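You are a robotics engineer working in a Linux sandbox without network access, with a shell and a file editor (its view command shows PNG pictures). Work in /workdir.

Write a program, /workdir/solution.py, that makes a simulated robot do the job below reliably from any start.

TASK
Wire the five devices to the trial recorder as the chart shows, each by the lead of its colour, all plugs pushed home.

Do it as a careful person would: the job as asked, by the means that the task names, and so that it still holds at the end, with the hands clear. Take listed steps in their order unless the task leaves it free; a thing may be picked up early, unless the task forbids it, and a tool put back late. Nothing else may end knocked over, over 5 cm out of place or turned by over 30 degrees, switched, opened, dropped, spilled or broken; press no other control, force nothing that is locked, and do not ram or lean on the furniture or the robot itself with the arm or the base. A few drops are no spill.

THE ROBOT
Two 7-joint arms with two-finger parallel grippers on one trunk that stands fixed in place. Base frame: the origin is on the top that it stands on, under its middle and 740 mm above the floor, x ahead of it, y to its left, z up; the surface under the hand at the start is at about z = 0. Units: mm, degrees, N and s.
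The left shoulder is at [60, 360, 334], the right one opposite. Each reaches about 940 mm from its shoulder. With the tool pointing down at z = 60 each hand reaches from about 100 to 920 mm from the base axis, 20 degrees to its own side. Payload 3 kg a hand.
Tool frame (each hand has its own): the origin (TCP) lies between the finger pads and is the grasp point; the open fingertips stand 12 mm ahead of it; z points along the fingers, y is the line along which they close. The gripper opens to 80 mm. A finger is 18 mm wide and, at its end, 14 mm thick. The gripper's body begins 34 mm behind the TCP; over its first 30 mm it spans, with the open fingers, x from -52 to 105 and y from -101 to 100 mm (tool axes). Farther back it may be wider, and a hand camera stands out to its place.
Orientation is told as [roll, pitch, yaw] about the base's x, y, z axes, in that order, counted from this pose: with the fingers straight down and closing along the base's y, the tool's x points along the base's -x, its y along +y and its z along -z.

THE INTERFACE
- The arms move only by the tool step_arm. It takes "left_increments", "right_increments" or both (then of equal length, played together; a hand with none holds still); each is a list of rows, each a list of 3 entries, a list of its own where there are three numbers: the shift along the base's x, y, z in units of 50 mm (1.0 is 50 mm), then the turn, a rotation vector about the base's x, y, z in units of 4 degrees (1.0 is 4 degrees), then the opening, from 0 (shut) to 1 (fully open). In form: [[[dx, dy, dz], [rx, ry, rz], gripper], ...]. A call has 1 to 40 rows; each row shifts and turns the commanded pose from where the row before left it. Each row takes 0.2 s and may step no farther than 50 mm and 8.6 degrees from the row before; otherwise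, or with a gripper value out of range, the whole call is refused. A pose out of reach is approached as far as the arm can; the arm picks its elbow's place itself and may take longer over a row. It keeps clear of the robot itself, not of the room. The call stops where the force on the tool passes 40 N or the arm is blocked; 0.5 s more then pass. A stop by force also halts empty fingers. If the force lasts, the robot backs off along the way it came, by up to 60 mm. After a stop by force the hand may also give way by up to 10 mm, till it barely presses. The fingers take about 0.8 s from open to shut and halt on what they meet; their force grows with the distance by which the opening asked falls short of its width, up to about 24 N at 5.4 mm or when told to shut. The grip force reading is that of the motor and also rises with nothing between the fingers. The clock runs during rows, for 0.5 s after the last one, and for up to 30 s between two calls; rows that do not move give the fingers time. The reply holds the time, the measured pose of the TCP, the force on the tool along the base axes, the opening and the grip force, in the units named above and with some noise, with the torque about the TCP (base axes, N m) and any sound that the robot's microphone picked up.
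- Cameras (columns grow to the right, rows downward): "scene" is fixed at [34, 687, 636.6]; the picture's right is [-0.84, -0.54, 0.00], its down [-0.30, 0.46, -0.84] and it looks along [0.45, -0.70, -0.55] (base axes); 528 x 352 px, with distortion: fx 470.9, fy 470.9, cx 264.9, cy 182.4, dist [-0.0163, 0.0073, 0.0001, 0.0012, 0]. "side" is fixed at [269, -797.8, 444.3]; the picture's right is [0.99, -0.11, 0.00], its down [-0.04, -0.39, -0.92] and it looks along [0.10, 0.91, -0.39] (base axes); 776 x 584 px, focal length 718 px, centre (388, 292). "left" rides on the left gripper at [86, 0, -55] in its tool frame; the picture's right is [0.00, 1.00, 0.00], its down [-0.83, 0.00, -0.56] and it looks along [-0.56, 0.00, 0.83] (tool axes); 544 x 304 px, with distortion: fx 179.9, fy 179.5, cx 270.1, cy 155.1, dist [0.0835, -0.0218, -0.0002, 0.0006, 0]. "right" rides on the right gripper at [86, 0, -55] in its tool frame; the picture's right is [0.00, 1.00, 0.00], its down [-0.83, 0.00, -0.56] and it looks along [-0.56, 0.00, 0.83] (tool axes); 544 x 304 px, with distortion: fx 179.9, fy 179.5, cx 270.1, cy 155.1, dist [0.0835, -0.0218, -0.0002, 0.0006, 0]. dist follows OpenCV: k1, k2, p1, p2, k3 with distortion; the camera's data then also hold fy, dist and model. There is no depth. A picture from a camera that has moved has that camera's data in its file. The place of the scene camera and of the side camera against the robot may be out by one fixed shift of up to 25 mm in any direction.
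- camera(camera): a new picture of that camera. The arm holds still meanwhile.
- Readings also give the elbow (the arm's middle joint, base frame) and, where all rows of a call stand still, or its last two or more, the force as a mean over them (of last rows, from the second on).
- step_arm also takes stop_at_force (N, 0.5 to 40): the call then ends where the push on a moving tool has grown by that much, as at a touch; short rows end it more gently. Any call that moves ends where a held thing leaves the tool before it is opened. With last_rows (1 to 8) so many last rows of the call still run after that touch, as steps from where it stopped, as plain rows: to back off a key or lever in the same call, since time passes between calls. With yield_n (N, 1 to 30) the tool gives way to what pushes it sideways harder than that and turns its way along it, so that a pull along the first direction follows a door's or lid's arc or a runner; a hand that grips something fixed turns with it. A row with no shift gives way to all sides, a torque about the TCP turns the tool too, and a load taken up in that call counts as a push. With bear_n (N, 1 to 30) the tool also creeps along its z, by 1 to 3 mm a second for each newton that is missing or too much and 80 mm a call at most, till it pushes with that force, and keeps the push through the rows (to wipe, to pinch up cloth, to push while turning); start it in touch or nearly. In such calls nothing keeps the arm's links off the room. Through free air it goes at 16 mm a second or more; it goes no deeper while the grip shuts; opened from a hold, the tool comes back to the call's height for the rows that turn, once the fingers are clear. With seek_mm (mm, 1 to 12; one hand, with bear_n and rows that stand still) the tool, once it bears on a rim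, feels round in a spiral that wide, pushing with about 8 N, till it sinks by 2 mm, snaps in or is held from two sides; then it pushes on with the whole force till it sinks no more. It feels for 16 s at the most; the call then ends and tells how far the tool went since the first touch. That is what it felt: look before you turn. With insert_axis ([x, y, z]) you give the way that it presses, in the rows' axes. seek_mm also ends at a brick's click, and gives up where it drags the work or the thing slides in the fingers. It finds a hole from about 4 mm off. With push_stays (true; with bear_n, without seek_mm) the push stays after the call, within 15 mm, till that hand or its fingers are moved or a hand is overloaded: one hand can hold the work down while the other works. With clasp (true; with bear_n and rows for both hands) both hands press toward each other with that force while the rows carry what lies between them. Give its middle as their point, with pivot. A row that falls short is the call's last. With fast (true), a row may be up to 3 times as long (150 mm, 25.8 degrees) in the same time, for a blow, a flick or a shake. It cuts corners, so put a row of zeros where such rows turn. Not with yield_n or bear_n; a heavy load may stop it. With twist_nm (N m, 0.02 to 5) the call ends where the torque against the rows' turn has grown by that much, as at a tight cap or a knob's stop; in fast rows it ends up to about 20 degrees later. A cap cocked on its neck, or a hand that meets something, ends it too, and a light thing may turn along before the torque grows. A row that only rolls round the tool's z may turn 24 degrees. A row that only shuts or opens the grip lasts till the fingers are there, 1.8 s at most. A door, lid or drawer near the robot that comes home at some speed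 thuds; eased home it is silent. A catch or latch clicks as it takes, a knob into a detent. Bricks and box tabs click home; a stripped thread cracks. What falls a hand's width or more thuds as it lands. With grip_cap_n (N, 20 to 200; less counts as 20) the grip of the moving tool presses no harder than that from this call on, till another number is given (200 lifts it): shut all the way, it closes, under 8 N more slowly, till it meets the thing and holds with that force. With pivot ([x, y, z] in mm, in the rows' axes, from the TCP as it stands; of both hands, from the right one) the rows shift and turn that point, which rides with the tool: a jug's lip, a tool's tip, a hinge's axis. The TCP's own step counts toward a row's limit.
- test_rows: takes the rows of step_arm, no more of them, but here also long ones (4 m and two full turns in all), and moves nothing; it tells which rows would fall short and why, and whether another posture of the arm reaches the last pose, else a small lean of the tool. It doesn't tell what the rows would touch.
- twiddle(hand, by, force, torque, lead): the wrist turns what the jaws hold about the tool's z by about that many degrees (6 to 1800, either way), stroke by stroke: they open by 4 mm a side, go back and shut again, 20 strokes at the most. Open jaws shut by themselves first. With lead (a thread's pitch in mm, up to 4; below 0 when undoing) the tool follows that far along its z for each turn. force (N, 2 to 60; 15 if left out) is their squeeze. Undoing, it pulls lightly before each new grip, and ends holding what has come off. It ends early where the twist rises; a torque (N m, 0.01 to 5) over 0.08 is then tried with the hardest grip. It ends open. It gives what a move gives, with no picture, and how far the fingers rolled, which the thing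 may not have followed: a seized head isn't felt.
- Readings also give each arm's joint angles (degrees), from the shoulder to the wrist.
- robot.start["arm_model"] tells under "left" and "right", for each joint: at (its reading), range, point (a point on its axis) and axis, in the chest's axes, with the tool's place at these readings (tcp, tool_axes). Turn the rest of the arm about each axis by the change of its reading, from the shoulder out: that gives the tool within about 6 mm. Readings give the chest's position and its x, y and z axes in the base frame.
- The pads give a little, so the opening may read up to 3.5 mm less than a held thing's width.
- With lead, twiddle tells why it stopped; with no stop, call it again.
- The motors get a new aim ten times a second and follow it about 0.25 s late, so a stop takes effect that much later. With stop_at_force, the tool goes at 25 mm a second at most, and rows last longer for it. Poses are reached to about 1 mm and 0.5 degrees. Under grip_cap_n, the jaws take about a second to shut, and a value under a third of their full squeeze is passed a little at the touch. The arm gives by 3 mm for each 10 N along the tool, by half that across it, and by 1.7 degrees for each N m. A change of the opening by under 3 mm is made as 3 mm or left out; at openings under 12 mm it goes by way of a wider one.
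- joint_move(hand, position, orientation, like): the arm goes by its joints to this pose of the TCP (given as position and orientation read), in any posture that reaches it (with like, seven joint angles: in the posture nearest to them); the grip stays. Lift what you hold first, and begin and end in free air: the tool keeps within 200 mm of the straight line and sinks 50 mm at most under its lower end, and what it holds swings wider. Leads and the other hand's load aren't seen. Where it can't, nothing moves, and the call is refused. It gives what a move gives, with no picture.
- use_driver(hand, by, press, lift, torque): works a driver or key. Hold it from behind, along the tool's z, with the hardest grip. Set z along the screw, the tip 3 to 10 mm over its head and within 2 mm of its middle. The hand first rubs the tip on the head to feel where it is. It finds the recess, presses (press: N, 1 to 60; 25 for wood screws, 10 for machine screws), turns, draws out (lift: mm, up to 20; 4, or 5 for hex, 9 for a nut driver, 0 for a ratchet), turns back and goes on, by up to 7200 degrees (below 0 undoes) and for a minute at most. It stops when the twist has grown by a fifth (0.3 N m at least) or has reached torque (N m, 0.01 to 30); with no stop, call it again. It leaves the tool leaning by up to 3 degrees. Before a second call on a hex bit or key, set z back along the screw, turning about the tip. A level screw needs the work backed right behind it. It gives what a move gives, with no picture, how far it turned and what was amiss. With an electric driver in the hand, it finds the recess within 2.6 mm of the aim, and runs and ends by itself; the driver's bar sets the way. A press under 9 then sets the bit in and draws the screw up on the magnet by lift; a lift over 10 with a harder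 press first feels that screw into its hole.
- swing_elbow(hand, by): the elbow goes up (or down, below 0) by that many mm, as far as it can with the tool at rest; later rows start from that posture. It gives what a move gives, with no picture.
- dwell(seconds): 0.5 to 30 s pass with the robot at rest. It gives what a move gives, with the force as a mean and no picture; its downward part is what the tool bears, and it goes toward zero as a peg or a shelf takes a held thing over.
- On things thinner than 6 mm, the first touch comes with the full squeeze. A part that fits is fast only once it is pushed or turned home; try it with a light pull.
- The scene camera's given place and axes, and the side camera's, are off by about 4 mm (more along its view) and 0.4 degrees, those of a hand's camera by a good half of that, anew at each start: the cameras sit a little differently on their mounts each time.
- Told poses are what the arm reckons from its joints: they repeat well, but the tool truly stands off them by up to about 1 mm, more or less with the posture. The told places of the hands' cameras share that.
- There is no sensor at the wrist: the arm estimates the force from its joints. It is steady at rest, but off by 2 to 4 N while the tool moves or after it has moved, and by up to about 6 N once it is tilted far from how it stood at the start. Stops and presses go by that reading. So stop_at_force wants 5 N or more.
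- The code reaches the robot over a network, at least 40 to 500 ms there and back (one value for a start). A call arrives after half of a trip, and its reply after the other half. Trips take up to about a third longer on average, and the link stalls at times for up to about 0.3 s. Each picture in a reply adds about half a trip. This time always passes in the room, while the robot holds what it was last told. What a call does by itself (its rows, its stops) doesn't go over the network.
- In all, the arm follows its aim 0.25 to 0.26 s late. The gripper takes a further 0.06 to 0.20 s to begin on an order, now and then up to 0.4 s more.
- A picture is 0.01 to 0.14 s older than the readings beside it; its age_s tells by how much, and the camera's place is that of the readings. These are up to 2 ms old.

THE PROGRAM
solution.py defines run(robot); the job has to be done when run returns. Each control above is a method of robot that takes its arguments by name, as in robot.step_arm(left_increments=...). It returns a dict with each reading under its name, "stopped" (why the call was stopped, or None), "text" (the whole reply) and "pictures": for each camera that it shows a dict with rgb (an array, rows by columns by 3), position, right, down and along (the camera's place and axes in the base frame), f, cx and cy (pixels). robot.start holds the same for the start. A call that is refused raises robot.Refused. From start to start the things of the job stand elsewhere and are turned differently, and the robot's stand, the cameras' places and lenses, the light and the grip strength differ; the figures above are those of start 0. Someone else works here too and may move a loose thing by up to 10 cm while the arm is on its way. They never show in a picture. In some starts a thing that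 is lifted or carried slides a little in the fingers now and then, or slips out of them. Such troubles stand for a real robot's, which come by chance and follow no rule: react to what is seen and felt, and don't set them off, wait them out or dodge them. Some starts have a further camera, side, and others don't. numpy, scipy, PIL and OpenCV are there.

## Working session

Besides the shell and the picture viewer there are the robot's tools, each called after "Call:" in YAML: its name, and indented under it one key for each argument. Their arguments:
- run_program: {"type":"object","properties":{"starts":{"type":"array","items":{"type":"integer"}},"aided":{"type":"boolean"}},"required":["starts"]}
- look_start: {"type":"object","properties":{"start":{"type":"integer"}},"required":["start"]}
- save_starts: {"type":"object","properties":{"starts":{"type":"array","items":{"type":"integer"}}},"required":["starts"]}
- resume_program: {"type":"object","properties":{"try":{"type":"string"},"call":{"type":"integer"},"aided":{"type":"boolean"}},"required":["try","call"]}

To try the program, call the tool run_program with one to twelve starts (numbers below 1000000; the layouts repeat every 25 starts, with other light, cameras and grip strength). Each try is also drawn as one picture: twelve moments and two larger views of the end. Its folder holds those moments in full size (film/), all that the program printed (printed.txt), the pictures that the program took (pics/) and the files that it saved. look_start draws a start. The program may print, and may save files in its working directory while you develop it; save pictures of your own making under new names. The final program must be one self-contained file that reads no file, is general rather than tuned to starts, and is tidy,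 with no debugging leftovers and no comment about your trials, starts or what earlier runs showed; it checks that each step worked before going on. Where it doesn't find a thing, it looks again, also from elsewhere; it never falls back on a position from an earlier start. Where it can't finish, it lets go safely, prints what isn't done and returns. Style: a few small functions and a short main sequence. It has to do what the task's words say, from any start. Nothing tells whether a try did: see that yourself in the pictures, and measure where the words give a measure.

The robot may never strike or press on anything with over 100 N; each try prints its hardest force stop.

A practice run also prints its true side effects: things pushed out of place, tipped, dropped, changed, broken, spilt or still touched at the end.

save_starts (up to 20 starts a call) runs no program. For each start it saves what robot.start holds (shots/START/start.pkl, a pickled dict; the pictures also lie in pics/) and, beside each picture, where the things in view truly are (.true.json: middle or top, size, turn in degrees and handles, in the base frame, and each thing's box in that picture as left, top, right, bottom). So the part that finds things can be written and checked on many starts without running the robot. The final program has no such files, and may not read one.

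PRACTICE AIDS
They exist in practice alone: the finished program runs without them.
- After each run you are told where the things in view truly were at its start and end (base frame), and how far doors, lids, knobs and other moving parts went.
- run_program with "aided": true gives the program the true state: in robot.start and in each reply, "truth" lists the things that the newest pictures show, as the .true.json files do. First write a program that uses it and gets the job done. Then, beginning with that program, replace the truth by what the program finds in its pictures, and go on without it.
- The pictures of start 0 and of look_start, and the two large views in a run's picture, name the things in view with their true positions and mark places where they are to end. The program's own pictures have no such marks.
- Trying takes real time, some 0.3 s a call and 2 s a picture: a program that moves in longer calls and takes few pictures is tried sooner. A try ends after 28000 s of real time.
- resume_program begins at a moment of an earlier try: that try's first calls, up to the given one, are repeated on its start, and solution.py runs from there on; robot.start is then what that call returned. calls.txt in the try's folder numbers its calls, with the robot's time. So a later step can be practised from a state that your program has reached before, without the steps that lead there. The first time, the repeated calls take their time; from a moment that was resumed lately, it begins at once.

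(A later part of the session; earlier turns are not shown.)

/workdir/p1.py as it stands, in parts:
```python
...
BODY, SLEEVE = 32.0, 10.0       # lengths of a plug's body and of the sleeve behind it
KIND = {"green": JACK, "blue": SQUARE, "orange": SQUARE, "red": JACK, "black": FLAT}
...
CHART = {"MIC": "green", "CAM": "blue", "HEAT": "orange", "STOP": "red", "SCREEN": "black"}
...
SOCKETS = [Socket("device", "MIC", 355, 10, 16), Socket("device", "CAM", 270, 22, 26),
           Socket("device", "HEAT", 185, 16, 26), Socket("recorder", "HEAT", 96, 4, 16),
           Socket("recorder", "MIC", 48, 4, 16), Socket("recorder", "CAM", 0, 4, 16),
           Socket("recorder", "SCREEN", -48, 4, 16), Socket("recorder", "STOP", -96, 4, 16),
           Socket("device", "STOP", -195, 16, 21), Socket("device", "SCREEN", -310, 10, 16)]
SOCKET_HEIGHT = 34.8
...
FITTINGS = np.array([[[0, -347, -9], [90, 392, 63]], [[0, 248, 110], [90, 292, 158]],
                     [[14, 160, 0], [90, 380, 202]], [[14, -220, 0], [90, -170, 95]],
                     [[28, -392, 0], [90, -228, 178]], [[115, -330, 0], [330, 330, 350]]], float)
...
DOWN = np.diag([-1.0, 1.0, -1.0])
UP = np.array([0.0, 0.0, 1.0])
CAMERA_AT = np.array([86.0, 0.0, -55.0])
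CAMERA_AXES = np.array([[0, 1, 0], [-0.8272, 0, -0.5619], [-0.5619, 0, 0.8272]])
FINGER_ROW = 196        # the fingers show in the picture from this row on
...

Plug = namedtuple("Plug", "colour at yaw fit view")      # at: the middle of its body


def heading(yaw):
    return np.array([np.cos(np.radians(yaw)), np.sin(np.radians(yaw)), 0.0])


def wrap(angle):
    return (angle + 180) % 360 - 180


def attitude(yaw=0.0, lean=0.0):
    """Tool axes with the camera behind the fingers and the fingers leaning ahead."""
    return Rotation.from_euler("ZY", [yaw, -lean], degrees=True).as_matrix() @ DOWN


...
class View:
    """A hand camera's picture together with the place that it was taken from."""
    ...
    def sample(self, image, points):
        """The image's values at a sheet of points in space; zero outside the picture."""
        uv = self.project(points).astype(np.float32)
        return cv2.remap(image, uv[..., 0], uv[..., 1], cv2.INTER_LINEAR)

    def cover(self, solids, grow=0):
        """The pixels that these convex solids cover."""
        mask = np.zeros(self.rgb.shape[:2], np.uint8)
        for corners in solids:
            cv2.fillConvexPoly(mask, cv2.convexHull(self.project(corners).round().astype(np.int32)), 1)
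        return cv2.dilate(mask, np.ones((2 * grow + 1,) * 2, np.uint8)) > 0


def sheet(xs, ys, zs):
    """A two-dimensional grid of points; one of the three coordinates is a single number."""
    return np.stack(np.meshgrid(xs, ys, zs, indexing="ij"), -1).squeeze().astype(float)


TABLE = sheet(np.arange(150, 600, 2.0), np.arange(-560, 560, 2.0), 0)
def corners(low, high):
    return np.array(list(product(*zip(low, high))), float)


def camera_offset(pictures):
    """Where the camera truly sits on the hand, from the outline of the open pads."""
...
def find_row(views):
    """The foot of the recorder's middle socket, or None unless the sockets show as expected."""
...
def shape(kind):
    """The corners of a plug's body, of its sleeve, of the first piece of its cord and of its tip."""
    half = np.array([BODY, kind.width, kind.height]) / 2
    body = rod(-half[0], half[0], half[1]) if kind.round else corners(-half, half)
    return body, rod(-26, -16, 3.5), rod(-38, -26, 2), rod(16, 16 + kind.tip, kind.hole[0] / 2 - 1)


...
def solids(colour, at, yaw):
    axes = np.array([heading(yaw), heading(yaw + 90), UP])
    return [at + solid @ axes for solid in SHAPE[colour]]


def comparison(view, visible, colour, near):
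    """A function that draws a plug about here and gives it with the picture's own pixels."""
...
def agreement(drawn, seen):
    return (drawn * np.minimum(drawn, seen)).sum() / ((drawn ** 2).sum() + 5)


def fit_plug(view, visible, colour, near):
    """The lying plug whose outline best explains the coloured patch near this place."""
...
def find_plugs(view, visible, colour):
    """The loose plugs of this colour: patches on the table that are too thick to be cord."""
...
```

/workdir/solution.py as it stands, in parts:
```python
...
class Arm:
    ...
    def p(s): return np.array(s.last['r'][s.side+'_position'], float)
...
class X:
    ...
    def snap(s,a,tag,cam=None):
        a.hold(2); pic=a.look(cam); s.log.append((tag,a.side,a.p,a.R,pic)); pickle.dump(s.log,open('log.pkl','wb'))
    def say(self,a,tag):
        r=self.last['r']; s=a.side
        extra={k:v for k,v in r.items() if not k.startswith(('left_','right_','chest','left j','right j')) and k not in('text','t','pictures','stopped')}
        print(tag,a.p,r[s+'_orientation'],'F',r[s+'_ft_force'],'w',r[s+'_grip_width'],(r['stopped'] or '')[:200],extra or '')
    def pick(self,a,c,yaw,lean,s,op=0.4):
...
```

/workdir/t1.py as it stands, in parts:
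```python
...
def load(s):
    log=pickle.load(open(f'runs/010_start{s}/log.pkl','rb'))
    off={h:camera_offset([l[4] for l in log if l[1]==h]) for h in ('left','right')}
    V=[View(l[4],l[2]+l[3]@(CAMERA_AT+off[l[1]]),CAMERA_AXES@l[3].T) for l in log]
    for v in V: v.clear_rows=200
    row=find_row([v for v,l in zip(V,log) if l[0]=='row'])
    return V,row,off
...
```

```bash
cd /workdir; cat > p2.py <<'E'


# ---------------------------------------------------------------- moving

class Hand:
    """One arm with its gripper and its camera."""

    def __init__(self, robot, side):
        self.robot, self.side, self.sign = robot, side, 1 if side == "left" else -1
        self.reply, self.opening, self.camera = robot.start, 80.0, CAMERA_AT

    def read(self, name):
        return np.array(self.reply[f"{self.side}_{name}"], float)

    @property
    def at(self):
        return self.read("position")

    @property
    def axes(self):
        return Rotation.from_euler("xyz", self.read("orientation"), degrees=True).as_matrix() @ DOWN

    def play(self, steps, **options):
        """Runs these (shift, turn) steps and tells whether nothing stopped them."""
        rows = [[(shift / 50).tolist(), (turn / 4).tolist(), self.opening / 80] for shift, turn in steps]
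        for first in range(0, len(rows), 40):
            self.reply = self.robot.step_arm(**{f"{self.side}_increments": rows[first:first + 40]}, **options)
            if self.reply["stopped"]:
                return False
        return True

    def go(self, *poses, step=45, **options):
        steps, at, axes = [], self.at, self.axes
        for pose in poses:
            shift, turn = pose.at - at, Rotation.from_matrix(pose.axes @ axes.T).as_rotvec(degrees=True)
            count = int(max(np.linalg.norm(shift) / step, np.linalg.norm(turn) / 8)) + 1
            steps += [(shift / count, turn / count)] * count + [STILL]
            at, axes = pose
        return self.play(steps + [STILL], **options)

    def shift(self, by, **options):
        return self.play([(np.array(by, float), np.zeros(3)), STILL, STILL], **options)

    def set_opening(self, opening):
        self.opening = float(opening)
        self.play([STILL] * 3)

    def place(self, picture, at, axes):
        return View(picture, at + axes @ self.camera, CAMERA_AXES @ axes.T)

    def shoot(self):
        return self.robot.camera(camera=self.side)["pictures"][self.side], self.at, self.axes

    def look(self):
        return self.place(*self.shoot())

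    def rise(self, x, y, z=280, lean=-20):
        """Goes to a place high over the table with the arm in its usual posture."""
        self.go(Pose(np.array([x, self.sign * y, z], float), attitude(0, lean)))
        if abs(self.read("joint angles")[[2, 4]]).max() > 70:
            try:
                self.reply = self.robot.joint_move(hand=self.side, position=[x, self.sign * y, z], orientation=[0, -lean, 0],
                                                   like=self.robot.start[f"{self.side}_joint angles"])
            except self.robot.Refused:
                return
            self.play([STILL] * 2)

    def strain(self, pose):
        """By how much this pose lies outside the range where the arm moves freely."""
        span = np.linalg.norm(pose.at - 207 * pose.axes[:, 2] - [60, 360 * self.sign, 334])
        return max(0, 320 - span, 3 * (span - 760))


def hand_points(opening):
    """Points all over the gripper, in the tool's axes."""
    side = opening / 2
    finger = np.r_[sheet([-9, 0, 9], [side, side + 14], [12, 0, -12]).reshape(-1, 3),
                   sheet([-9, 9], side + 30, [-14, -22]).reshape(-1, 3)]
    return np.r_[finger, finger * [1, -1, 1], GRIPPER_BODY]


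GRIPPER_BODY = np.concatenate([sheet(*axes).reshape(-1, 3) for axes in (
    ([-25, 25], np.linspace(-102, 102, 11), [-34, -64, -94]), ([-52, -38], [-20, 0, 20], [-34, -52, -70, -88, -104]),
    ([70, 105], [-25, 25], [-50, -80]), ([-45, 45], [-45, 0, 45], [-130, -180]))])


def clearance(points, boxes):
    gaps = np.maximum(boxes[:, 0] - points[:, None], points[:, None] - boxes[:, 1])
    return gaps.max(2).min()


# ---------------------------------------------------------------- the state of the job

class Bench:
    """The row of sockets, which of them hold a plug, and the plugs that still lie loose."""

    def __init__(self, row):
        self.row, self.filled, self.home, self.loose = row, set(), set(), []
        self.tries = dict.fromkeys(KIND, 0)

    def mouth(self, socket):
        return self.row + [0, socket.along, SOCKET_HEIGHT]

    def seat(self, socket):
        return self.mouth(socket) - [BODY / 2, 0, 0]

    def obstacles(self):
        plugs = [self.mouth(s) + np.array([[-44, -10, -8], [0, 10, 8]]) for s in self.filled]
        return np.array([*(FITTINGS + self.row), *plugs])

    def free(self, colour):
        return [s for s in SOCKETS if CHART[s.label] == colour and s not in self.filled]

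    def visible(self, view):
        """The pixels in which a loose plug could show."""
        hidden = view.cover([corners(*box) for box in FITTINGS[:4] + self.row])
        for socket in self.filled:
            hidden |= view.cover(solids(CHART[socket.label], self.seat(socket), 0)[:2], 2)
        hidden[FINGER_ROW:] = True
        return ~hidden

    def holds_plug(self, view, socket):
        colour, seat = CHART[socket.label], self.seat(socket)
        draw = comparison(view, np.ones(view.rgb.shape[:2], bool), colour, seat)
        return max(agreement(*draw(seat - [out, 0, 0], 0)) for out in (0, 4, 8))

    def update(self, views):
        def nearest(place):
            return min(views, key=lambda view: np.linalg.norm(view.at - place))

        self.filled = {s for s in self.filled if self.holds_plug(nearest(self.seat(s)), s) > 0.4}
        self.home &= self.filled
        self.loose = []
        for colour in KIND:
            seen = [plug for view in views if self.free(colour) for plug in find_plugs(view, self.visible(view), colour)]
            seen.sort(key=lambda plug: np.linalg.norm(plug.view.at - plug.at) / 1500 - plug.fit)
            apart = [a for i, a in enumerate(seen) if all(np.linalg.norm(a.at - b.at) > 17 for b in seen[:i])]
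            self.loose += apart[:len(self.free(colour))]


# ---------------------------------------------------------------- choosing what to do

def under(bench, place, socket):
    """Whether a plug that lies here is out of reach once this socket holds a plug."""
    return place[0] > bench.row[0] - 80 and abs(place[1] - bench.mouth(socket)[1]) < 38


def clutter(bench, plug):
    """How much each pixel of the plug's picture shows something else that lies on the table."""
    view = plug.view
    itself = view.cover(solids(*plug[:3]), int(500 / np.linalg.norm(view.at - plug.at)) + 1)
    masks = [mask * ~itself if colour in (plug.colour, "black") else mask for colour, mask in view.masks.items()]
    others = [solid for other in bench.loose if np.linalg.norm(other.at - plug.at) > 12 for solid in solids(*other[:3])]
    return np.maximum(np.max(masks, 0) * bench.visible(view), view.cover(others) * ~itself).astype(np.float32)


def pinch(plug, yaw, lean, hold):
    """The pose that takes a plug this far behind its body's front, the fingertips just off the table."""
    height = 12 * np.cos(np.radians(lean)) + 9 * np.sin(np.radians(lean)) + 1.5
    between = plug.at - (hold - BODY / 2) * heading(plug.yaw)
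    axes = attitude(yaw, lean)
    return Pose(between + axes[:, 2] * (height - between[2]) / axes[2, 2], axes)


def lane(bench, pose, height=75):
    """The pose raised and drawn back to where the hand can move along the row and turn."""
    x = bench.row[0] - 66 - min(70, abs(np.degrees(np.arctan2(-pose.axes[0, 1], pose.axes[1, 1]))))
    return Pose(np.array([min(pose.at[0], x), pose.at[1], height]), pose.axes)


def grasps(bench, plug, hands):
    """All ways to take this plug that keep the hand clear of the row, each with a cost."""
    boxes, crowded, kind = bench.obstacles(), clutter(bench, plug), KIND[plug.colour]
    for skew, lean, hold in product((0, -12, 12, -28, 28, 180), (10, 16, 22, 27), (16, 21, 26)):
        yaw = wrap(plug.yaw + skew)
        if abs(yaw) > 100 or (abs(skew) > 12 and hold > 16):
            continue
        pose, slant = pinch(plug, yaw, lean, hold), abs(np.sin(np.radians(skew)))
        for spare in (8, 14):
            opening = kind.width + spare + 34 * slant
            points = hand_points(opening) @ pose.axes.T + pose.at
            above = points + 20 * UP
            room = clearance(np.r_[points, above, above + (lane(bench, pose).at - pose.at - 20 * UP) / 2], boxes)
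            if room < 2:
                continue
            across = np.linspace(kind.width / 2 + 2, opening / 2 + 14, 10)
            swept = sheet(np.linspace(-10, 10, 9), np.r_[across, -across], 10) @ pose.axes.T + pose.at
            swept[..., 2] = 3
            cost = 2500 * plug.view.sample(crowded, swept).mean() + 250 * slant + 12 * max(0, 7 - room)
            cost += 2 * lean + 2 * hold - 3 * spare + max(0, abs(yaw) - 45) + 200 * (skew == 180)
            for hand in hands:
                yield Grasp(cost + hand.strain(pose), hand, plug, pose, skew, lean, hold, opening, None)


def seated_pose(bench, grasp, socket):
    """Where the hand stands when the plug that it took is home in this socket."""
    rise = grasp.pose.at[2] - grasp.plug.at[2]
    back = grasp.hold + rise * np.tan(np.radians(grasp.lean))
    return Pose(bench.mouth(socket) + [-back, 0, rise], attitude(0, grasp.lean))


def socket_cost(bench, plug, socket):
    """The cost of the way to the socket, of burying a plug under it and of dragging the other end along."""
    way = bench.seat(socket) - plug.at
    others = [other for other in bench.loose if np.linalg.norm(other.at - plug.at) > 12]
    cost = 900 * sum(under(bench, other.at, socket) for other in others)
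    for other in others:
        if other.colour == plug.colour:
            dragged = other.at + 0.7 * way
            cost += 0.5 * np.linalg.norm(way) + 250 * any(under(bench, dragged, s) for s in bench.filled | {socket})
    return cost


def choices(bench, plug, hands):
    """The grasps with a socket to go to, and those with none that only lay the plug elsewhere."""
    ways = list(grasps(bench, plug, hands))
    direct = []
    for socket in bench.free(plug.colour):
        cost = socket_cost(bench, plug, socket)
        direct += [way._replace(cost=way.cost + cost + way.hand.strain(seated_pose(bench, way, socket)), socket=socket)
                   for way in ways if way.skew != 180 and way.lean >= socket.lean and way.hold >= socket.hold]
    useless = direct and plug.at[0] < bench.row[0] - 80
    return direct + [way._replace(cost=way.cost + 450 + 300 * bool(useless)) for way in ways]


def choose(bench, plugs, hands):
    return min((way for plug in plugs for way in choices(bench, plug, hands)), default=None,
               key=lambda way: way.cost + 120 * bench.tries[way.plug.colour])


def free_spot(bench, grasp, views):
    """A bare place near the plug, well away from the row, to lay it on."""
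    plug = grasp.plug
    view = min(views, key=lambda v: abs(v.at[1] - plug.at[1]))
    crowded = view.sample(clutter(bench, plug._replace(view=view)), TABLE + 3 * UP)
    cost = 4000 * cv2.blur(crowded, (32, 36)) + np.linalg.norm(TABLE - plug.at, axis=2)
    cost += 4 * abs(TABLE[..., 0] - bench.row[0] + 115) + 0.3 * abs(TABLE[..., 1] - np.mean([bench.mouth(s)[1] for s in bench.free(plug.colour)]))
    return TABLE[np.unravel_index(cost.argmin(), cost.shape)] + plug.at[2] * UP
E
cat > p3.py <<'E'


# ---------------------------------------------------------------- handling one plug

def aim(bench, grasp):
    """Hovers over the plug and corrects the grasp from a close look; None if the plug isn't there."""
    hand, plug = grasp.hand, grasp.plug
    hand.opening = grasp.opening
    hand.go(lane(bench, grasp.pose, 150))
    for _ in range(3):
        hand.go(lane(bench, grasp.pose))
        view = hand.look()
        seen = fit_plug(view, bench.visible(view), plug.colour, grasp.plug.at)
        if seen.fit < 0.75 or np.linalg.norm(seen.at - plug.at) > 12:
            return None
        hovered, grasp = grasp, choose(bench, [seen], [hand])
        if grasp is None or abs(wrap(seen.yaw - hovered.plug.yaw)) < 20:
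            return grasp
    return None


def take(bench, grasp):
    """Takes the plug and lifts it; False, with the hand empty, if it doesn't sit squarely."""
    hand, pose, width = grasp.hand, grasp.pose, KIND[grasp.plug.colour].width
    hand.opening = grasp.opening
    hand.go(lane(bench, pose), Pose(pose.at + 20 * UP, pose.axes), step=25)
    hand.go(pose, step=8, stop_at_force=12)
    if np.linalg.norm(hand.at - pose.at) < 4:
        hand.set_opening(0)
        if abs(hand.read("grip_width") - width + 1) < 1.6:
            back = lane(bench, pose)
            hand.go(Pose(pose.at + [max(back.at[0] - pose.at[0], -25), 0, 11], pose.axes), back, step=20)
            return True
    let_go(bench, hand, grasp.opening)
    return False


def let_go(bench, hand, opening):
    hand.set_opening(opening)
    here = Pose(hand.at, hand.axes)
    hand.go(Pose(here.at + [-6, 0, 22], here.axes), lane(bench, here), step=25)


def lay(bench, grasp, spot):
    """Lays the plug down, turned toward the row as far as the wrist allows."""
    hand, plug = grasp.hand, grasp.plug
    flip = 180 * (grasp.skew == 180)
    yaw = np.clip(wrap(-plug.yaw) + wrap(plug.yaw + 180), -80, 80) if flip else 0
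    pose = pinch(plug._replace(at=spot, yaw=yaw + flip), yaw, grasp.lean, grasp.hold)
    hand.go(lane(bench, pose), Pose(pose.at + 20 * UP, pose.axes), step=20)
    hand.go(pose, step=8, stop_at_force=10)
    let_go(bench, hand, KIND[plug.colour].width + 10)


def push(hand, limit):
    """Pushes toward the row in small steps; True once the plug is heard to snap."""
    while "snap" not in hand.reply.get("heard", ""):
        if hand.reply["stopped"] or hand.read("ft_force")[0] < -27 or hand.at[0] > limit:
            return False
        hand.shift([2.5, 0, 0])
    return True


def ease(hand):
    hand.shift([0.3 * min(hand.read("ft_force")[0], 0), 0, 0])


def plug_in(bench, grasp):
    """Carries the plug to its socket, feels it in and pushes; False if it is still in the hand."""
    hand, socket, kind = grasp.hand, grasp.socket, KIND[grasp.plug.colour]
    seated = seated_pose(bench, grasp, socket)
    ready = Pose(seated.at - [kind.tip + 6, 0, 0], seated.axes)
    hand.go(lane(bench, ready), lane(bench, ready, ready.at[2]), ready, step=20)
    if hand.read("grip_width") < kind.width - 4:
        return False
    hand.go(ready)
    hand.play([STILL] * 2, bear_n=14, seek_mm=5, insert_axis=[1, 0, 0])
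    if hand.at[0] < seated.at[0] - kind.tip + 3.5:
        hand.go(Pose(ready.at - [4, 0, 0], ready.axes), lane(bench, ready), step=15)
        return False
    hand.reply["stopped"] = None
    if push(hand, seated.at[0] + 6):
        bench.home.add(socket)
    bench.filled.add(socket)
    ease(hand)
    let_go(bench, hand, kind.width + 12)
    return True


def press_home(bench, hands, socket):
    """Pushes a plug that sits in its socket from behind, the fingers on either side of its sleeve."""
    axes = attitude(0, 22)
    stop = Pose(bench.mouth(socket) + [-44, 0, 6], axes)
    hand = min(hands, key=lambda h: h.strain(stop) + abs(stop.at[1] - 360 * h.sign) / 100)
    behind = Pose(stop.at - [KIND[CHART[socket.label]].tip + 2, 0, 0], axes)
    make_way(hands, hand)
    hand.opening = 30
    hand.go(lane(bench, behind, 150), lane(bench, behind), behind, step=25)
    hand.set_opening(10)
    if push(hand, stop.at[0] + 4):
        bench.home.add(socket)
    hand.go(behind, step=10)
    let_go(bench, hand, 30)
    return hand


# ---------------------------------------------------------------- the main sequence

def make_way(hands, busy):
    for hand in hands:
        if hand is not busy:
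            hand.rise(410, 440, 300)


def look_for_row(hands):
    """Calibrates the cameras on pictures taken along the row, and finds the row in them."""
    shots = {hand: [] for hand in hands}
    for x, z in ((430, 125), (400, 140), (370, 125)):
        for hand in hands:
            make_way(hands, hand)
            hand.rise(x - 30, 330)
            shots[hand].append(hand.shoot())
            for y in (330, 190, 50):
                hand.rise(x, y, z, 5)
                shots[hand].append(hand.shoot())
            hand.camera = CAMERA_AT + camera_offset([shot[0] for shot in shots[hand]])
        row = find_row([hand.place(*shot) for hand in hands for shot in shots[hand][-3:]])
        if row is not None:
            return row
    return None


def survey(bench, hands, x=410, y=190):
    for hand in sorted(hands, key=lambda h: h.at[2]):
        hand.opening = 80.0
        hand.rise(x, y)
    views = [hand.look() for hand in hands]
    bench.update(views)
    return views


def handle(bench, hands, grasp, views):
    """Plugs the chosen plug in, or else lays it where it can be taken better."""
    bench.tries[grasp.plug.colour] += 1
    make_way(hands, grasp.hand)
    grasp = aim(bench, grasp)
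    if grasp is None or not take(bench, grasp):
        return
    if grasp.socket and plug_in(bench, grasp):
        bench.tries[grasp.plug.colour] = 0
    else:
        lay(bench, grasp, free_spot(bench, grasp, views))


def run(robot):
    hands = [Hand(robot, "left"), Hand(robot, "right")]
    row = look_for_row(hands)
    if row is None:
        print("Not done: the sockets were not found, so nothing is wired.")
        return
    bench = Bench(row)
    for _ in range(24):
        views = survey(bench, hands)
        if len(bench.home) == len(SOCKETS):
            break
        for socket in bench.filled - bench.home:
            press_home(bench, hands, socket)
            break
        else:
            grasp = choose(bench, bench.loose, hands)
            if grasp is None:
                break
            handle(bench, hands, grasp, views)
    for socket in SOCKETS:
        if socket not in bench.home:
            print(f"Not done: the {CHART[socket.label]} plug is not home in the {socket.unit}'s {socket.label} socket.")
E
python - <<'E'
s=open('/workdir/p1.py').read()
s=s.replace('''Plug = namedtuple("Plug", "colour at yaw fit view")      # at: the middle of its body
''','''STILL = (np.zeros(3), np.zeros(3))

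Pose = namedtuple("Pose", "at axes")
Plug = namedtuple("Plug", "colour at yaw fit view")      # at: the middle of its body
Grasp = namedtuple("Grasp", "cost hand plug pose skew lean hold opening socket")
''').replace("-3.8]])\n\nSTILL","-3.8]])\nSTILL")
open('/workdir/p1.py','w').write(s)
E
cat > dev.py <<'E'


# ---- development hooks
import pickle as _pk, time as _time
_LOG = open("dev.txt", "w"); _EV = []; _N = [0]
def _say(*a): print(*a, file=_LOG, flush=True)
def _f(v): return "(" + ",".join("%.1f" % x for x in v) + ")"
def _g(g):
    if g is None: return "None"
    return "%s %s %s yaw%.0f fit%.2f skew%d lean%d hold%d op%.0f cost%.0f -> %s" % (g.hand.side, g.plug.colour, _f(g.plug.at[:2]), g.plug.yaw, g.plug.fit, g.skew, g.lean, g.hold, g.opening, g.cost, g.socket and g.socket.unit[:3] + g.socket.label)
def _wrap(name, after):
    f = globals()[name]
    def w(*a, **k):
        r = f(*a, **k); after(r, *a); return r
    globals()[name] = w
_play = Hand.play
def _p(self, steps, **o):
    ok = _play(self, steps, **o); r = self.reply; _N[0] += 1
    if not ok or "heard" in r or len(steps) == 3 and steps[0][0].any():
        _say("   .t%.0f" % r["t"], _f(self.at), "F", _f(self.read("ft_force")), "w", self.read("grip_width"), r.get("heard", ""), (r["stopped"] or "")[:70])
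    return ok
Hand.play = _p
_shoot = Hand.shoot
def _s(self):
    r = _shoot(self); _EV.append(("shot", self.side, r, self.camera)); return r
Hand.shoot = _s
def _sv(r, b, *a):
    _say("SURVEY pic%d t%.0f" % (len(_EV) - 2, a[0][0].reply["t"]), "home", len(b.home), "filled", len(b.filled), " ".join("%s(%.0f,%.0f,%.0f)" % (p.colour[:3], *p.at[:2], p.yaw) for p in b.loose))
    _ST.append((len(_EV) - 2, b.row, [SOCKETS.index(s) for s in b.filled], [SOCKETS.index(s) for s in b.home]))
_ST = []
_wrap("survey", _sv)
_wrap("look_for_row", lambda r, h: _say("ROW", r, [_f(CAMERA_AXES @ (x.camera - CAMERA_AT)) for x in h]))
_wrap("aim", lambda r, b, g: (_say(" plan", _g(g)), _say(" aim pic%d" % (len(_EV) - 1), _g(r))))
_wrap("take", lambda r, b, g: _say(" take", r, g.hand.read("grip_width")))
_wrap("plug_in", lambda r, b, g: _say(" plug_in", r, "seated at", _f(seated_pose(b, g, g.socket).at), "HOME" if g.socket in b.home else "NOT HOME"))
_wrap("lay", lambda r, b, g, s: _say(" LAY", _f(s)))
_wrap("press_home", lambda r, b, h, s: _say(" PRESS", s.unit, s.label, s in b.home))
_so = Hand.set_opening
def _o(self, o):
    _so(self, o)
    if o == 0: _say("   grip", _f(self.at), "w", self.read("grip_width"), "F", _f(self.read("ft_force")))
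Hand.set_opening = _o
_run = run
def run(robot):
    t = _time.time()
    try: _run(robot)
    finally:
        _pk.dump((_EV, _ST), open("dev.pkl", "wb")); print("cycles", len(_ST), "calls", _N[0], "real %.0f" % (_time.time() - t))
E
cat > mk.sh <<'E'
#!/bin/bash
cd /workdir; cat p1.py p2.py p3.py > prog.py
if [ "$1" = final ]; then cp prog.py solution.py; else cat prog.py dev.py > solution.py; fi
python -c "import prog"
E
chmod +x mk.sh; ./mk.sh; cat > t3.py <<'E'
from prog import *
import pickle,time,p1
D=pickle.load(open('views.pkl','rb'))
class R: start={}
hands=[Hand(R,'left'),Hand(R,'right')]
for s,(V,row) in D.items():
    V=[View(v.picture,v.at,v.axes) for v in V[:2]]
    b=Bench(row); t=time.time(); b.update(V); t1=time.time(); g=choose(b,b.loose,hands)
    print(s,len(b.loose),'%.1f %.1f'%(t1-t,time.time()-t1),g.plug[:3],g.cost,g[4:],free_spot(b,g,V))
    print('   ',[(p.colour[:3],int(x.cost),bool(x.socket)) if x else None for p in b.loose for x in [choose(b,[p],hands)]])
E
python t3.py
```

```text
0 10 1.1 0.4 ('blue', array([459.19873307, 262.63584615,   7.        ]), np.float64(-3.5315446494919627)) 76.36709495349064 (0, 22, 26, np.float64(31.0), Socket(unit='device', label='CAM', along=270, lean=22, hold=26)) [394. 308.   7.]
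    [('gre', 570, True), ('gre', 241, True), ('blu', 76, True), ('blu', 119, True), ('ora', 492, False), ('ora', 482, False), ('red', 375, True), ('red', 101, True), ('bla', 177, True), ('bla', 128, True)]
8 10 0.9 0.4 ('black', array([388.43486399, -79.55311997,   6.        ]), np.float64(-3.6613254908916986)) 67.01460110223903 (0, 10, 16, np.float64(35.0), Socket(unit='recorder', label='SCREEN', along=-48, lean=4, hold=16)) [396. -78.   6.]
    [('gre', 552, True), ('gre', 140, True), ('blu', 119, True), ('blu', 383, True), ('ora', 329, True), ('ora', 69, True), ('red', 124, True), ('red', 121, True), ('bla', 67, True), ('bla', 117, True)]
13 10 1.2 0.4 ('green', array([458.71198451, -33.56353247,   7.5       ]), np.float64(16.683561781761853)) 44.26888472617354 (0, 10, 21, np.float64(29.0), Socket(unit='recorder', label='MIC', along=48, lean=4, hold=16)) [396.   52.    7.5]
    [('gre', 135, True), ('gre', 44, True), ('blu', 380, True), ('blu', 369, True), ('ora', 160, True), ('ora', 492, True), ('red', 94, True), ('red', 376, True), ('bla', 569, True), ('bla', 304, True)]
15 10 1.0 0.3 ('black', array([ 384.05807485, -250.04491534,    6.        ]), np.float64(-8.575688486228927)) 89.92708292704131 (0, 10, 16, np.float64(35.0), Socket(unit='device', label='SCREEN', along=-310, lean=10, hold=16)) [ 394. -250.    6.]
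    [None, ('gre', 107, True), ('blu', 179, True), ('blu', 399, True), ('ora', 480, False), ('ora', 460, False), ('red', 378, True), ('red', 106, True), ('bla', 354, True), ('bla', 89, True)]
16 10 1.1 0.4 ('orange', array([433.64602153, -26.483392  ,   7.        ]), np.float64(10.169848094687978)) 45.583254526439994 (0, 10, 16, np.float64(31.0), Socket(unit='recorder', label='HEAT', along=96, lean=4, hold=16)) [396. -70.   7.]
    [('gre', 89, True), ('gre', 362, True), ('blu', 171, True), ('blu', 89, True), ('ora', 45, True), ('ora', 92, True), ('red', 349, True), ('red', 73, True), ('bla', 163, True), ('bla', 141, True)]
19 10 0.9 0.4 ('black', array([451.50824881,  26.58327745,   6.        ]), np.float64(13.570316966768246)) 38.67813901505169 (0, 10, 16, np.float64(35.0), Socket(unit='recorder', label='SCREEN', along=-48, lean=4, hold=16)) [394.  54.   6.]
    [('gre', 116, True), ('gre', 385, True), ('blu', 407, True), ('blu', 142, True), ('ora', 378, True), ('ora', 53, True), ('red', 64, True), ('red', 555, False), ('bla', 127, True), ('bla', 38, True)]
20 10 1.0 0.4 ('green', array([421.38815004, 119.12517889,   7.5       ]), np.float64(-12.881156773777917)) 62.71758939092535 (0, 10, 16, np.float64(29.0), Socket(unit='recorder', label='MIC', along=48, lean=4, hold=16)) [394.   98.    7.5]
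    [('gre', 110, True), ('gre', 62, True), ('blu', 124, True), ('blu', 174, True), ('ora', 449, True), ('ora', 204, True), ('red', 376, True), ('red', 109, True), ('bla', 221, True), ('bla', 168, True)]
23 10 1.0 0.4 ('green', array([435.30704255, 110.04931264,   7.5       ]), np.float64(23.135644198140454)) 55.11763753996928 (0, 10, 16, np.float64(29.0), Socket(unit='recorder', label='MIC', along=48, lean=4, hold=16)) [396.  102.    7.5]
    [('gre', 117, True), ('gre', 55, True), ('blu', 106, True), ('blu', 470, False), ('ora', 427, True), ('ora', 154, True), ('red', 104, True), ('red', 362, True), ('bla', 86, True), ('bla', 356, True)]
```

Call:
run_program:
  starts: [0,8]

```text
start 0: the program ran to its end; ended at 714 s after 327 calls; force stops 1, the hardest at 48 N; side effects: none; picture: runs/012_start0/film.png
truly, at the start (base frame, mm): green lead middle [236.0, 91.0, 3.0]; green plug middle [354.0, 154.0, 7.0], turned -71.0 degrees; green plug middle [368.0, 109.0, 8.0], turned -72.0 degrees; blue lead middle [336.0, 249.0, 3.0]; blue plug middle [461.0, 263.0, 7.0], turned -94.0 degrees; blue plug middle [457.0, 216.0, 7.0], turned -94.0 degrees; orange lead middle [350.0, 111.0, 3.0]; orange plug middle [474.0, 121.0, 7.0], turned -96.0 degrees; orange plug middle [470.0, 73.0, 7.0], turned -97.0 degrees; red lead middle [286.0, -201.0, 3.0]; red plug middle [409.0, -256.0, 8.0], turned -124.0 degrees; red plug middle [381.0, -296.0, 8.0], turned -124.0 degrees; black lead middle [356.0, -114.0, 3.0]; black plug middle [475.0, -148.0, 6.0], turned -117.0 degrees; black plug middle [453.0, -190.0, 6.0], turned -117.0 degrees; wiring chart middle [737.0, 15.0, 173.0], turned -89.0 degrees
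truly, at the end (base frame, mm): green lead middle [418.0, 195.0, 21.0]; green plug middle [504.0, 355.0, 35.0], turned -89.0 degrees; green plug middle [504.0, 48.0, 35.0], turned -90.0 degrees; blue lead middle [396.0, 136.0, 16.0]; blue plug middle [495.0, 270.0, 35.0], turned -90.0 degrees; blue plug middle [495.0, 0.0, 35.0], turned -90.0 degrees; orange lead middle [441.0, 209.0, 34.0]; orange plug middle [456.0, 174.0, 7.0], turned -164.0 degrees; orange plug middle [493.0, 98.0, 35.0], turned -96.0 degrees; red lead middle [374.0, -143.0, 16.0]; red plug middle [503.0, -96.0, 35.0], turned -90.0 degrees; red plug middle [504.0, -195.0, 35.0], turned -89.0 degrees; black lead middle [394.0, -179.0, 18.0]; black plug middle [493.0, -48.0, 35.0], turned -89.0 degrees; black plug middle [493.0, -310.0, 35.0], turned -90.0 degrees; wiring chart middle [737.0, 15.0, 173.0], turned -89.0 degrees
Not done: the orange plug is not home in the device's HEAT socket.
cycles 14 calls 278 real 937

start 8: the program ran to its end; ended at 761 s after 428 calls; force stops 0; side effects: none; picture: runs/012_start8/film.png
truly, at the start (base frame, mm): green lead middle [220.0, 155.0, 3.0]; green plug middle [352.0, 141.0, 8.0], turned -105.0 degrees; green plug middle [340.0, 96.0, 8.0], turned -105.0 degrees; blue lead middle [252.0, 213.0, 4.0]; blue plug middle [342.0, 301.0, 7.0], turned -57.0 degrees; blue plug middle [368.0, 261.0, 7.0], turned -57.0 degrees; orange lead middle [348.0, 52.0, 3.0]; orange plug middle [473.0, 55.0, 7.0], turned -100.0 degrees; orange plug middle [465.0, 8.0, 7.0], turned -100.0 degrees; red lead middle [245.0, -357.0, 3.0]; red plug middle [335.0, -258.0, 8.0], turned -53.0 degrees; red plug middle [364.0, -296.0, 8.0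], turned -53.0 degrees; black lead middle [265.0, -95.0, 3.0]; black plug middle [388.0, -78.0, 6.0], turned -93.0 degrees; black plug middle [385.0, -126.0, 6.0], turned -94.0 degrees; wiring chart middle [727.0, 93.0, 173.0], turned -91.0 degrees
truly, at the end (base frame, mm): green lead middle [378.0, 99.0, 20.0]; green plug middle [477.0, 125.0, 8.0], turned -54.0 degrees; green plug middle [503.0, 48.0, 35.0], turned -90.0 degrees; blue lead middle [412.0, 129.0, 27.0]; blue plug middle [495.0, 269.0, 35.0], turned -89.0 degrees; blue plug middle [495.0, 0.0, 35.0], turned -90.0 degrees; orange lead middle [383.0, 134.0, 14.0]; orange plug middle [495.0, 96.0, 35.0], turned -90.0 degrees; orange plug middle [495.0, 184.0, 34.0], turned -89.0 degrees; red lead middle [379.0, -147.0, 14.0]; red plug middle [503.0, -96.0, 35.0], turned -90.0 degrees; red plug middle [504.0, -195.0, 35.0], turned -90.0 degrees; black lead middle [394.0, -182.0, 23.0]; black plug middle [493.0, -49.0, 35.0], turned -88.0 degrees; black plug middle [493.0, -309.0, 34.0], turned -92.0 degrees; wiring chart middle [727.0, 93.0, 173.0], turned -91.0 degrees
Not done: the green plug is not home in the device's MIC socket.
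cycles 24 calls 345 real 942
```

```bash
cd /workdir; cat runs/012_start0/dev.txt | cut -c1-190
```

```text
ROW [ 5.09554149e+02 -4.77241136e-01  1.42108547e-14] ['(-0.0,-0.6,9.6)', '(0.1,1.4,-1.6)']
SURVEY pic8 t35 home 0 filled 0 gre(357,104,19) gre(343,149,19) blu(454,214,-4) blu(459,262,-3) ora(470,119,-7) ora(466,71,-8) red(373,-290,-35) red(400,-250,-35) bla(452,-190,-27) bla(472,-
 plan left blue (458.6,262.4) yaw-3 fit0.90 skew0 lean22 hold26 op31 cost77 -> devCAM
 aim pic10 left blue (459.6,263.6) yaw-5 fit0.95 skew0 lean22 hold26 op31 cost76 -> devCAM
   grip (445.8,264.9,16.6) w 16.4 F (1.5,0.0,0.6)
 take True 16.4
   .t60 (460.7,269.3,43.6) F (0.9,0.0,0.8) w 16.4  
   .t64 (476.0,269.8,44.2) F (-0.8,-0.7,-0.2) w 16.4  stopped in row 2 (left hand): it sank and bears again, or is held from
   .t66 (476.0,269.9,44.2) F (-6.7,-1.5,1.1) w 16.4  
   .t67 (476.2,269.8,44.4) F (-14.7,0.3,3.4) w 16.4  
   .t69 (480.4,269.9,44.2) F (-10.2,-0.6,2.9) w 16.4 snap 
   .t71 (480.4,269.9,44.1) F (-0.5,-0.5,0.7) w 16.4  
 plug_in True seated at (479.9,269.5,43.8) HOME
SURVEY pic11 t83 home 1 filled 1 gre(357,104,19) gre(344,150,19) blu(455,215,-4) ora(471,120,-7) ora(467,72,-9) red(373,-291,-35) red(400,-251,-35) bla(452,-191,-27) bla(473,-149,-28)
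 plan left blue (454.8,214.8) yaw-4 fit0.91 skew0 lean10 hold21 op31 cost20 -> recCAM
 aim pic13 left blue (454.9,215.7) yaw-4 fit0.94 skew0 lean10 hold21 op31 cost20 -> recCAM
   grip (448.9,216.1,14.8) w 16.6 F (0.6,-0.4,1.7)
 take True 16.6
   .t112 (468.1,-0.3,43.3) F (0.1,0.3,-0.7) w 16.4  
   .t115 (482.6,-0.1,44.1) F (-3.3,0.4,0.7) w 16.4  stopped in row 2 (left hand): it sank and bears again, or is held from
   .t117 (482.6,-0.1,44.1) F (-8.6,1.3,1.8) w 16.4  
   .t119 (482.7,-0.1,44.2) F (-16.3,4.6,4.3) w 16.4  
   .t120 (486.8,-0.2,44.3) F (-10.4,3.1,2.2) w 16.4 snap 
   .t122 (486.7,-0.1,44.3) F (-0.9,0.4,-0.5) w 16.4  
 plug_in True seated at (487.2,-0.5,42.7) HOME
SURVEY pic14 t129 home 2 filled 2 gre(358,103,18) gre(345,147,19) ora(471,119,-8) ora(467,71,-8) red(373,-291,-35) red(400,-251,-35) bla(473,-150,-28) bla(452,-191,-27)
 plan left orange (470.5,119.1) yaw-8 fit0.92 skew0 lean16 hold26 op31 cost79 -> devHEAT
 aim pic16 left orange (472.0,121.0) yaw-7 fit0.95 skew0 lean16 hold26 op31 cost78 -> devHEAT
   grip (459.5,122.4,16.1) w 16.4 F (0.8,-0.5,2.1)
 take True 16.4
   .t156 (462.0,184.6,43.5) F (0.0,-0.2,-1.5) w 16.4  
   .t166 (480.7,186.4,45.1) F (-0.1,-0.6,-1.1) w 16.4 snap stopped in row 2 (left hand): it sank and bears again, or is held from
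   .t168 (480.7,186.4,45.1) F (0.3,-0.5,-1.1) w 16.4  
 plug_in True seated at (481.1,184.5,43.3) HOME
SURVEY pic17 t175 home 3 filled 3 gre(358,105,16) gre(351,177,31) ora(467,71,-8) red(373,-291,-35) red(400,-251,-35) bla(472,-149,-28) bla(452,-191,-27)
 plan left orange (466.6,71.2) yaw-8 fit0.91 skew0 lean16 hold21 op31 cost32 -> recHEAT
 aim pic19 left orange (468.2,72.6) yaw-7 fit0.95 skew0 lean22 hold16 op31 cost34 -> recHEAT
   grip (464.8,72.8,16.8) w 16.4 F (-0.9,-0.4,1.3)
 take True 16.4
   .t201 (471.4,95.1,43.6) F (0.2,0.2,-0.3) w 16.4  
   .t206 (486.0,95.8,44.7) F (-0.5,-0.5,1.1) w 16.4  stopped in row 2 (left hand): it sank and bears again, or is held from
   .t208 (486.0,95.8,44.8) F (-5.8,0.6,2.3) w 16.4  
   .t210 (486.1,95.7,44.9) F (-13.5,3.9,3.7) w 16.4  
   .t211 (490.3,95.7,45.0) F (-10.1,2.7,2.4) w 16.4 snap 
   .t213 (490.3,95.8,44.9) F (-1.5,0.2,1.1) w 16.4  
 plug_in True seated at (489.9,95.5,43.8) HOME
SURVEY pic20 t226 home 4 filled 4 gre(388,119,15) gre(351,190,31) red(373,-290,-35) red(401,-251,-35) bla(473,-149,-28) bla(452,-190,-27)
 plan left red (400.5,-250.8) yaw-35 fit0.86 skew0 lean10 hold16 op29 cost101 -> recSTOP
 aim pic22 left red (399.9,-249.9) yaw-34 fit0.96 skew0 lean10 hold16 op29 cost101 -> recSTOP
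   grip (398.1,-249.1,14.9) w 13.9 F (1.2,0.2,1.6)
 take True 13.9
   .t254 (456.1,-96.7,42.5) F (0.8,-0.4,1.1) w 13.9  
   .t258 (481.1,-96.3,41.9) F (-2.0,1.1,-0.1) w 13.7  stopped in row 2 (left hand): it sank and bears again, or is held from
   .t260 (481.1,-96.3,41.9) F (-6.5,1.5,1.1) w 13.7  
   .t262 (481.2,-96.4,41.9) F (-13.9,5.0,3.9) w 13.7  
   .t263 (481.5,-96.4,41.7) F (-18.0,5.7,4.7) w 13.7  
   .t265 (481.6,-96.3,41.5) F (-22.7,7.7,7.3) w 13.7  
   .t267 (483.0,-96.4,41.3) F (-24.7,9.0,6.4) w 13.9  
   .t268 (485.5,-96.4,40.8) F (-23.9,9.1,5.9) w 14.1  
   .t270 (495.1,-96.0,41.0) F (-8.8,2.7,0.4) w 14.1 snap 
   .t271 (495.1,-96.0,41.0) F (-3.6,1.3,-1.2) w 14.1  
 plug_in True seated at (492.3,-96.5,42.2) HOME
SURVEY pic23 t279 home 5 filled 5 gre(350,189,32) gre(388,119,15) red(375,-290,-53) bla(473,-149,-28) bla(452,-191,-27)
 plan right black (451.9,-190.6) yaw-27 fit0.81 skew0 lean16 hold26 op35 cost107 -> devSCREEN
 aim pic25 right black (453.0,-190.6) yaw-27 fit0.97 skew0 lean16 hold26 op35 cost107 -> devSCREEN
   grip (441.4,-185.0,15.9) w 20.2 F (-4.2,-1.8,0.1)
 take True 20.2
   .t307 (465.3,-311.1,43.7) F (-1.8,0.5,0.4) w 20.2  
   .t320 (477.0,-309.3,44.2) F (-2.4,-1.3,0.0) w 20.2  stopped in row 2 (right hand): it sank and bears again, or is held fro
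   .t322 (477.0,-309.2,44.3) F (-8.8,-2.3,2.3) w 20.2  
   .t323 (477.2,-309.4,44.4) F (-15.8,-0.8,3.9) w 20.2  
   .t325 (481.1,-309.3,44.5) F (-12.1,-3.2,2.5) w 20.2 snap 
   .t326 (481.0,-309.4,44.4) F (-1.1,-1.2,0.4) w 20.2  
 plug_in True seated at (480.8,-310.5,44.3) HOME
SURVEY pic26 t337 home 6 filled 6 gre(350,189,32) gre(387,119,15) red(376,-288,-57) bla(475,-154,12)
 plan left black (475.2,-153.5) yaw12 fit0.83 skew0 lean22 hold26 op35 cost54 -> recSCREEN
 aim pic28 left black (476.1,-152.6) yaw12 fit0.97 skew0 lean22 hold26 op35 cost54 -> recSCREEN
   grip (462.3,-154.9,15.6) w 20.2 F (-0.2,-0.5,0.2)
 take True 20.2
   .t362 (464.2,-48.4,45.1) F (-0.3,0.2,-0.7) w 20.2  
   .t381 (476.6,-46.9,44.3) F (-14.1,-0.5,0.6) w 20.4  
   .t383 (480.5,-47.0,44.3) F (-9.3,-1.2,1.5) w 20.4 snap 
   .t385 (480.5,-47.0,44.3) F (-4.0,-2.1,0.3) w 20.4  
 plug_in True seated at (479.5,-48.5,44.8) HOME
SURVEY pic29 t392 home 7 filled 7 gre(350,189,31) gre(388,119,15) red(376,-289,-57)
 plan left red (376.3,-288.7) yaw-57 fit0.88 skew0 lean16 hold21 op29 cost53 -> devSTOP
 aim pic31 left red (375.9,-287.1) yaw-57 fit0.96 skew0 lean16 hold21 op29 cost44 -> devSTOP
   grip (372.1,-280.5,15.0) w 13.9 F (1.5,-0.8,1.0)
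 take True 13.9
   .t420 (450.3,-196.4,42.2) F (-0.1,-0.7,1.2) w 13.9  
   .t425 (475.2,-195.6,43.0) F (-2.7,0.7,0.4) w 13.9  stopped in row 2 (left hand): it sank and bears again, or is held from
   .t426 (475.2,-195.7,43.0) F (-7.2,2.2,1.5) w 13.9  
   .t428 (475.3,-195.8,43.0) F (-14.4,6.8,3.7) w 13.9  
   .t429 (475.4,-195.9,42.8) F (-18.9,8.8,4.8) w 13.9  
   .t431 (475.6,-196.0,42.5) F (-22.4,10.2,6.0) w 13.9  
   .t433 (482.5,-195.5,42.3) F (-9.9,5.0,2.5) w 13.9  
   .t434 (484.4,-195.6,42.3) F (-12.5,5.8,2.9) w 13.9  
   .t436 (485.8,-195.4,42.2) F (-13.4,7.1,2.9) w 13.9 snap 
   .t438 (485.8,-195.4,42.2) F (-5.6,5.0,1.3) w 13.9  
 plug_in True seated at (486.3,-195.5,42.8) HOME
SURVEY pic32 t446 home 8 filled 8 gre(350,189,32) gre(388,119,15)
 plan left green (387.5,119.2) yaw15 fit0.89 skew0 lean10 hold16 op29 cost273 -> recMIC
 aim pic34 left green (389.4,121.0) yaw15 fit0.94 skew-12 lean10 hold16 op36 cost401 -> recMIC
   grip (388.7,121.5,14.4) w 14.9 F (3.0,0.8,2.8)
 take True 16.0
   .t476 (455.6,47.9,41.8) F (-1.3,1.3,0.7) w 15.5  
   .t485 (481.9,48.0,44.6) F (-0.8,1.2,1.0) w 14.1  stopped in row 2 (left hand): it sank and bears again, or is held from
   .t486 (481.9,48.0,44.7) F (-6.3,2.1,4.8) w 13.9  
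   .t488 (482.1,48.0,44.7) F (-15.3,6.1,11.0) w 13.7  
   .t490 (482.4,48.0,44.7) F (-18.5,5.4,8.4) w 13.7  
   .t491 (484.4,48.1,44.6) F (-20.6,5.7,9.4) w 13.7  
   .t493 (486.1,48.1,44.8) F (-21.8,3.8,11.6) w 13.7  
   .t495 (488.0,47.9,44.8) F (-24.0,5.2,8.8) w 13.9  
   .t496 (492.3,47.9,44.4) F (-20.6,4.3,5.1) w 13.9  
   .t498 (493.8,47.8,44.3) F (-21.6,3.4,6.6) w 13.9  
   .t499 (497.1,47.6,43.6) F (-20.3,6.1,5.7) w 13.9  
   .t501 (498.9,47.8,43.6) F (-19.6,4.3,5.0) w 13.9  
   .t503 (498.9,47.9,43.6) F (-3.4,1.6,0.9) w 13.9  
 plug_in True seated at (492.3,47.5,42.2) NOT HOME
SURVEY pic35 t510 home 8 filled 9 gre(378,121,95)
   .t525 (436.2,48.3,40.1) F (0.0,-0.4,0.4) w 9.9  
   .t527 (439.0,47.4,40.4) F (0.8,0.1,0.4) w 9.9  
   .t528 (441.4,47.8,40.2) F (0.5,-0.8,2.1) w 9.9  
   .t530 (443.4,48.0,40.3) F (1.4,0.9,0.9) w 9.9  
   .t531 (446.6,47.8,40.2) F (0.5,1.8,1.5) w 9.9  
   .t533 (448.8,48.1,40.3) F (-0.3,-0.4,1.1) w 9.9  
   .t535 (451.4,47.9,40.2) F (-0.5,1.1,1.3) w 9.9  
   .t536 (453.7,47.5,40.1) F (-2.1,0.6,-0.7) w 9.9  
   .t538 (453.9,47.6,40.1) F (-6.2,1.0,-0.2) w 9.9  
   .t540 (454.1,47.3,40.0) F (-10.7,0.5,0.1) w 9.9  
   .t541 (454.4,46.9,40.2) F (-16.0,1.7,1.8) w 9.9  
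   .t543 (454.7,47.1,39.9) F (-22.8,6.7,1.5) w 8.6  
   .t545 (454.8,46.9,39.9) F (-28.0,7.4,2.2) w 8.4  
 PRESS recorder MIC False
SURVEY pic37 t559 home 8 filled 9 gre(376,124,87)
   .t576 (435.8,47.4,39.9) F (1.0,0.6,0.1) w 10.1  
   .t577 (438.1,47.4,39.8) F (0.3,0.7,0.8) w 10.1  
   .t579 (440.6,47.7,39.8) F (-0.2,1.0,1.2) w 10.1  
   .t580 (443.2,47.5,39.7) F (2.2,0.1,0.8) w 10.1  
   .t582 (444.9,48.0,39.8) F (-1.2,0.5,1.2) w 10.1  
   .t584 (446.4,47.9,40.2) F (-4.2,2.5,0.3) w 10.1  
   .t585 (447.2,47.3,39.8) F (-8.6,1.6,0.9) w 10.1  
   .t587 (449.9,47.6,39.8) F (-9.0,1.8,2.6) w 10.1  
   .t589 (453.2,47.8,40.8) F (-8.4,0.8,2.8) w 10.1  
   .t590 (453.4,47.6,40.4) F (-14.3,2.6,6.1) w 10.1  
   .t592 (453.5,47.5,40.4) F (-20.7,2.9,5.4) w 10.1  
   .t594 (453.6,47.5,40.4) F (-26.7,3.3,6.3) w 10.1  
   .t595 (453.7,47.5,40.4) F (-32.7,3.9,7.4) w 10.1  
 PRESS recorder MIC False
SURVEY pic39 t604 home 8 filled 9 gre(376,123,84)
   .t619 (436.7,47.9,40.7) F (-0.1,1.0,2.3) w 10.1  
   .t620 (438.8,47.3,40.7) F (0.2,0.6,2.3) w 10.1  
   .t622 (440.9,47.5,40.8) F (-0.8,0.9,0.2) w 10.1  
   .t623 (444.2,47.1,40.9) F (0.4,1.0,0.7) w 10.1  
   .t625 (446.6,47.7,40.8) F (0.0,0.7,0.1) w 10.1  
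   .t627 (449.0,47.0,40.7) F (0.3,1.7,1.0) w 10.1  
   .t628 (451.3,47.4,40.6) F (1.0,2.3,-0.3) w 10.1  
   .t630 (453.6,47.6,40.6) F (0.0,0.3,-0.5) w 10.1  
   .t632 (454.7,47.3,40.5) F (-5.8,0.5,2.3) w 10.1  
   .t633 (454.9,47.0,40.4) F (-11.6,0.9,2.9) w 10.5  
   .t635 (455.0,47.0,40.3) F (-10.3,-0.7,-0.8) w 10.3  
   .t637 (460.7,47.4,40.5) F (-7.8,1.4,0.5) w 10.5  
   .t638 (463.6,47.6,40.7) F (-7.6,1.0,0.5) w 10.5  
   .t640 (465.6,47.4,40.3) F (-9.3,0.6,2.1) w 10.5 snap 
 PRESS recorder MIC True
SURVEY pic41 t649 home 9 filled 9 gre(374,124,80)
 plan left green (374.4,124.1) yaw80 fit0.88 skew-12 lean10 hold26 op36 cost211 -> devMIC
 aim pic43 left green (376.3,127.8) yaw80 fit0.94 skew-12 lean10 hold21 op36 cost289 -> devMIC
   grip (374.2,122.1,15.0) w 14.5 F (2.1,0.5,2.9)
 take True 14.3
   .t677 (440.9,312.1,69.8) F (1.6,-7.7,1.2) w 14.3  stopped in row 14 (left hand): the force on the tool passed its limit 
   .t679 (451.0,355.3,42.3) F (1.2,-1.1,1.4) w 14.3 pop 
   .t683 (468.1,353.8,43.0) F (-0.6,0.7,0.2) w 14.1  stopped in row 2 (left hand): it sank and bears again, or is held from
   .t685 (468.1,353.8,43.0) F (-8.1,-0.4,1.4) w 14.1  
   .t686 (468.2,353.9,43.0) F (-17.2,0.0,2.7) w 14.1  
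   .t688 (469.1,354.0,42.5) F (-22.2,-0.9,1.8) w 14.1  
   .t690 (471.1,354.6,41.5) F (-21.6,-0.1,1.2) w 14.3  
   .t691 (473.2,354.3,40.7) F (-23.3,0.7,1.7) w 14.1  
   .t693 (477.2,354.3,40.4) F (-18.4,-1.3,3.6) w 14.1  
   .t695 (478.5,354.5,40.4) F (-22.8,-1.0,2.1) w 14.1  
   .t696 (481.4,354.4,40.1) F (-21.4,0.0,1.2) w 14.1  
   .t698 (485.8,354.4,40.1) F (-15.5,1.5,0.9) w 14.1  
   .t700 (488.4,354.5,40.1) F (-14.5,1.2,1.6) w 14.1  
   .t701 (491.7,354.5,39.9) F (-10.4,2.6,0.8) w 14.1 snap 
   .t703 (491.7,354.4,40.0) F (-0.8,4.4,-1.4) w 14.1  
 plug_in True seated at (487.3,354.5,42.2) HOME
SURVEY pic44 t710 home 9 filled 9 ora(455,175,-76)
```

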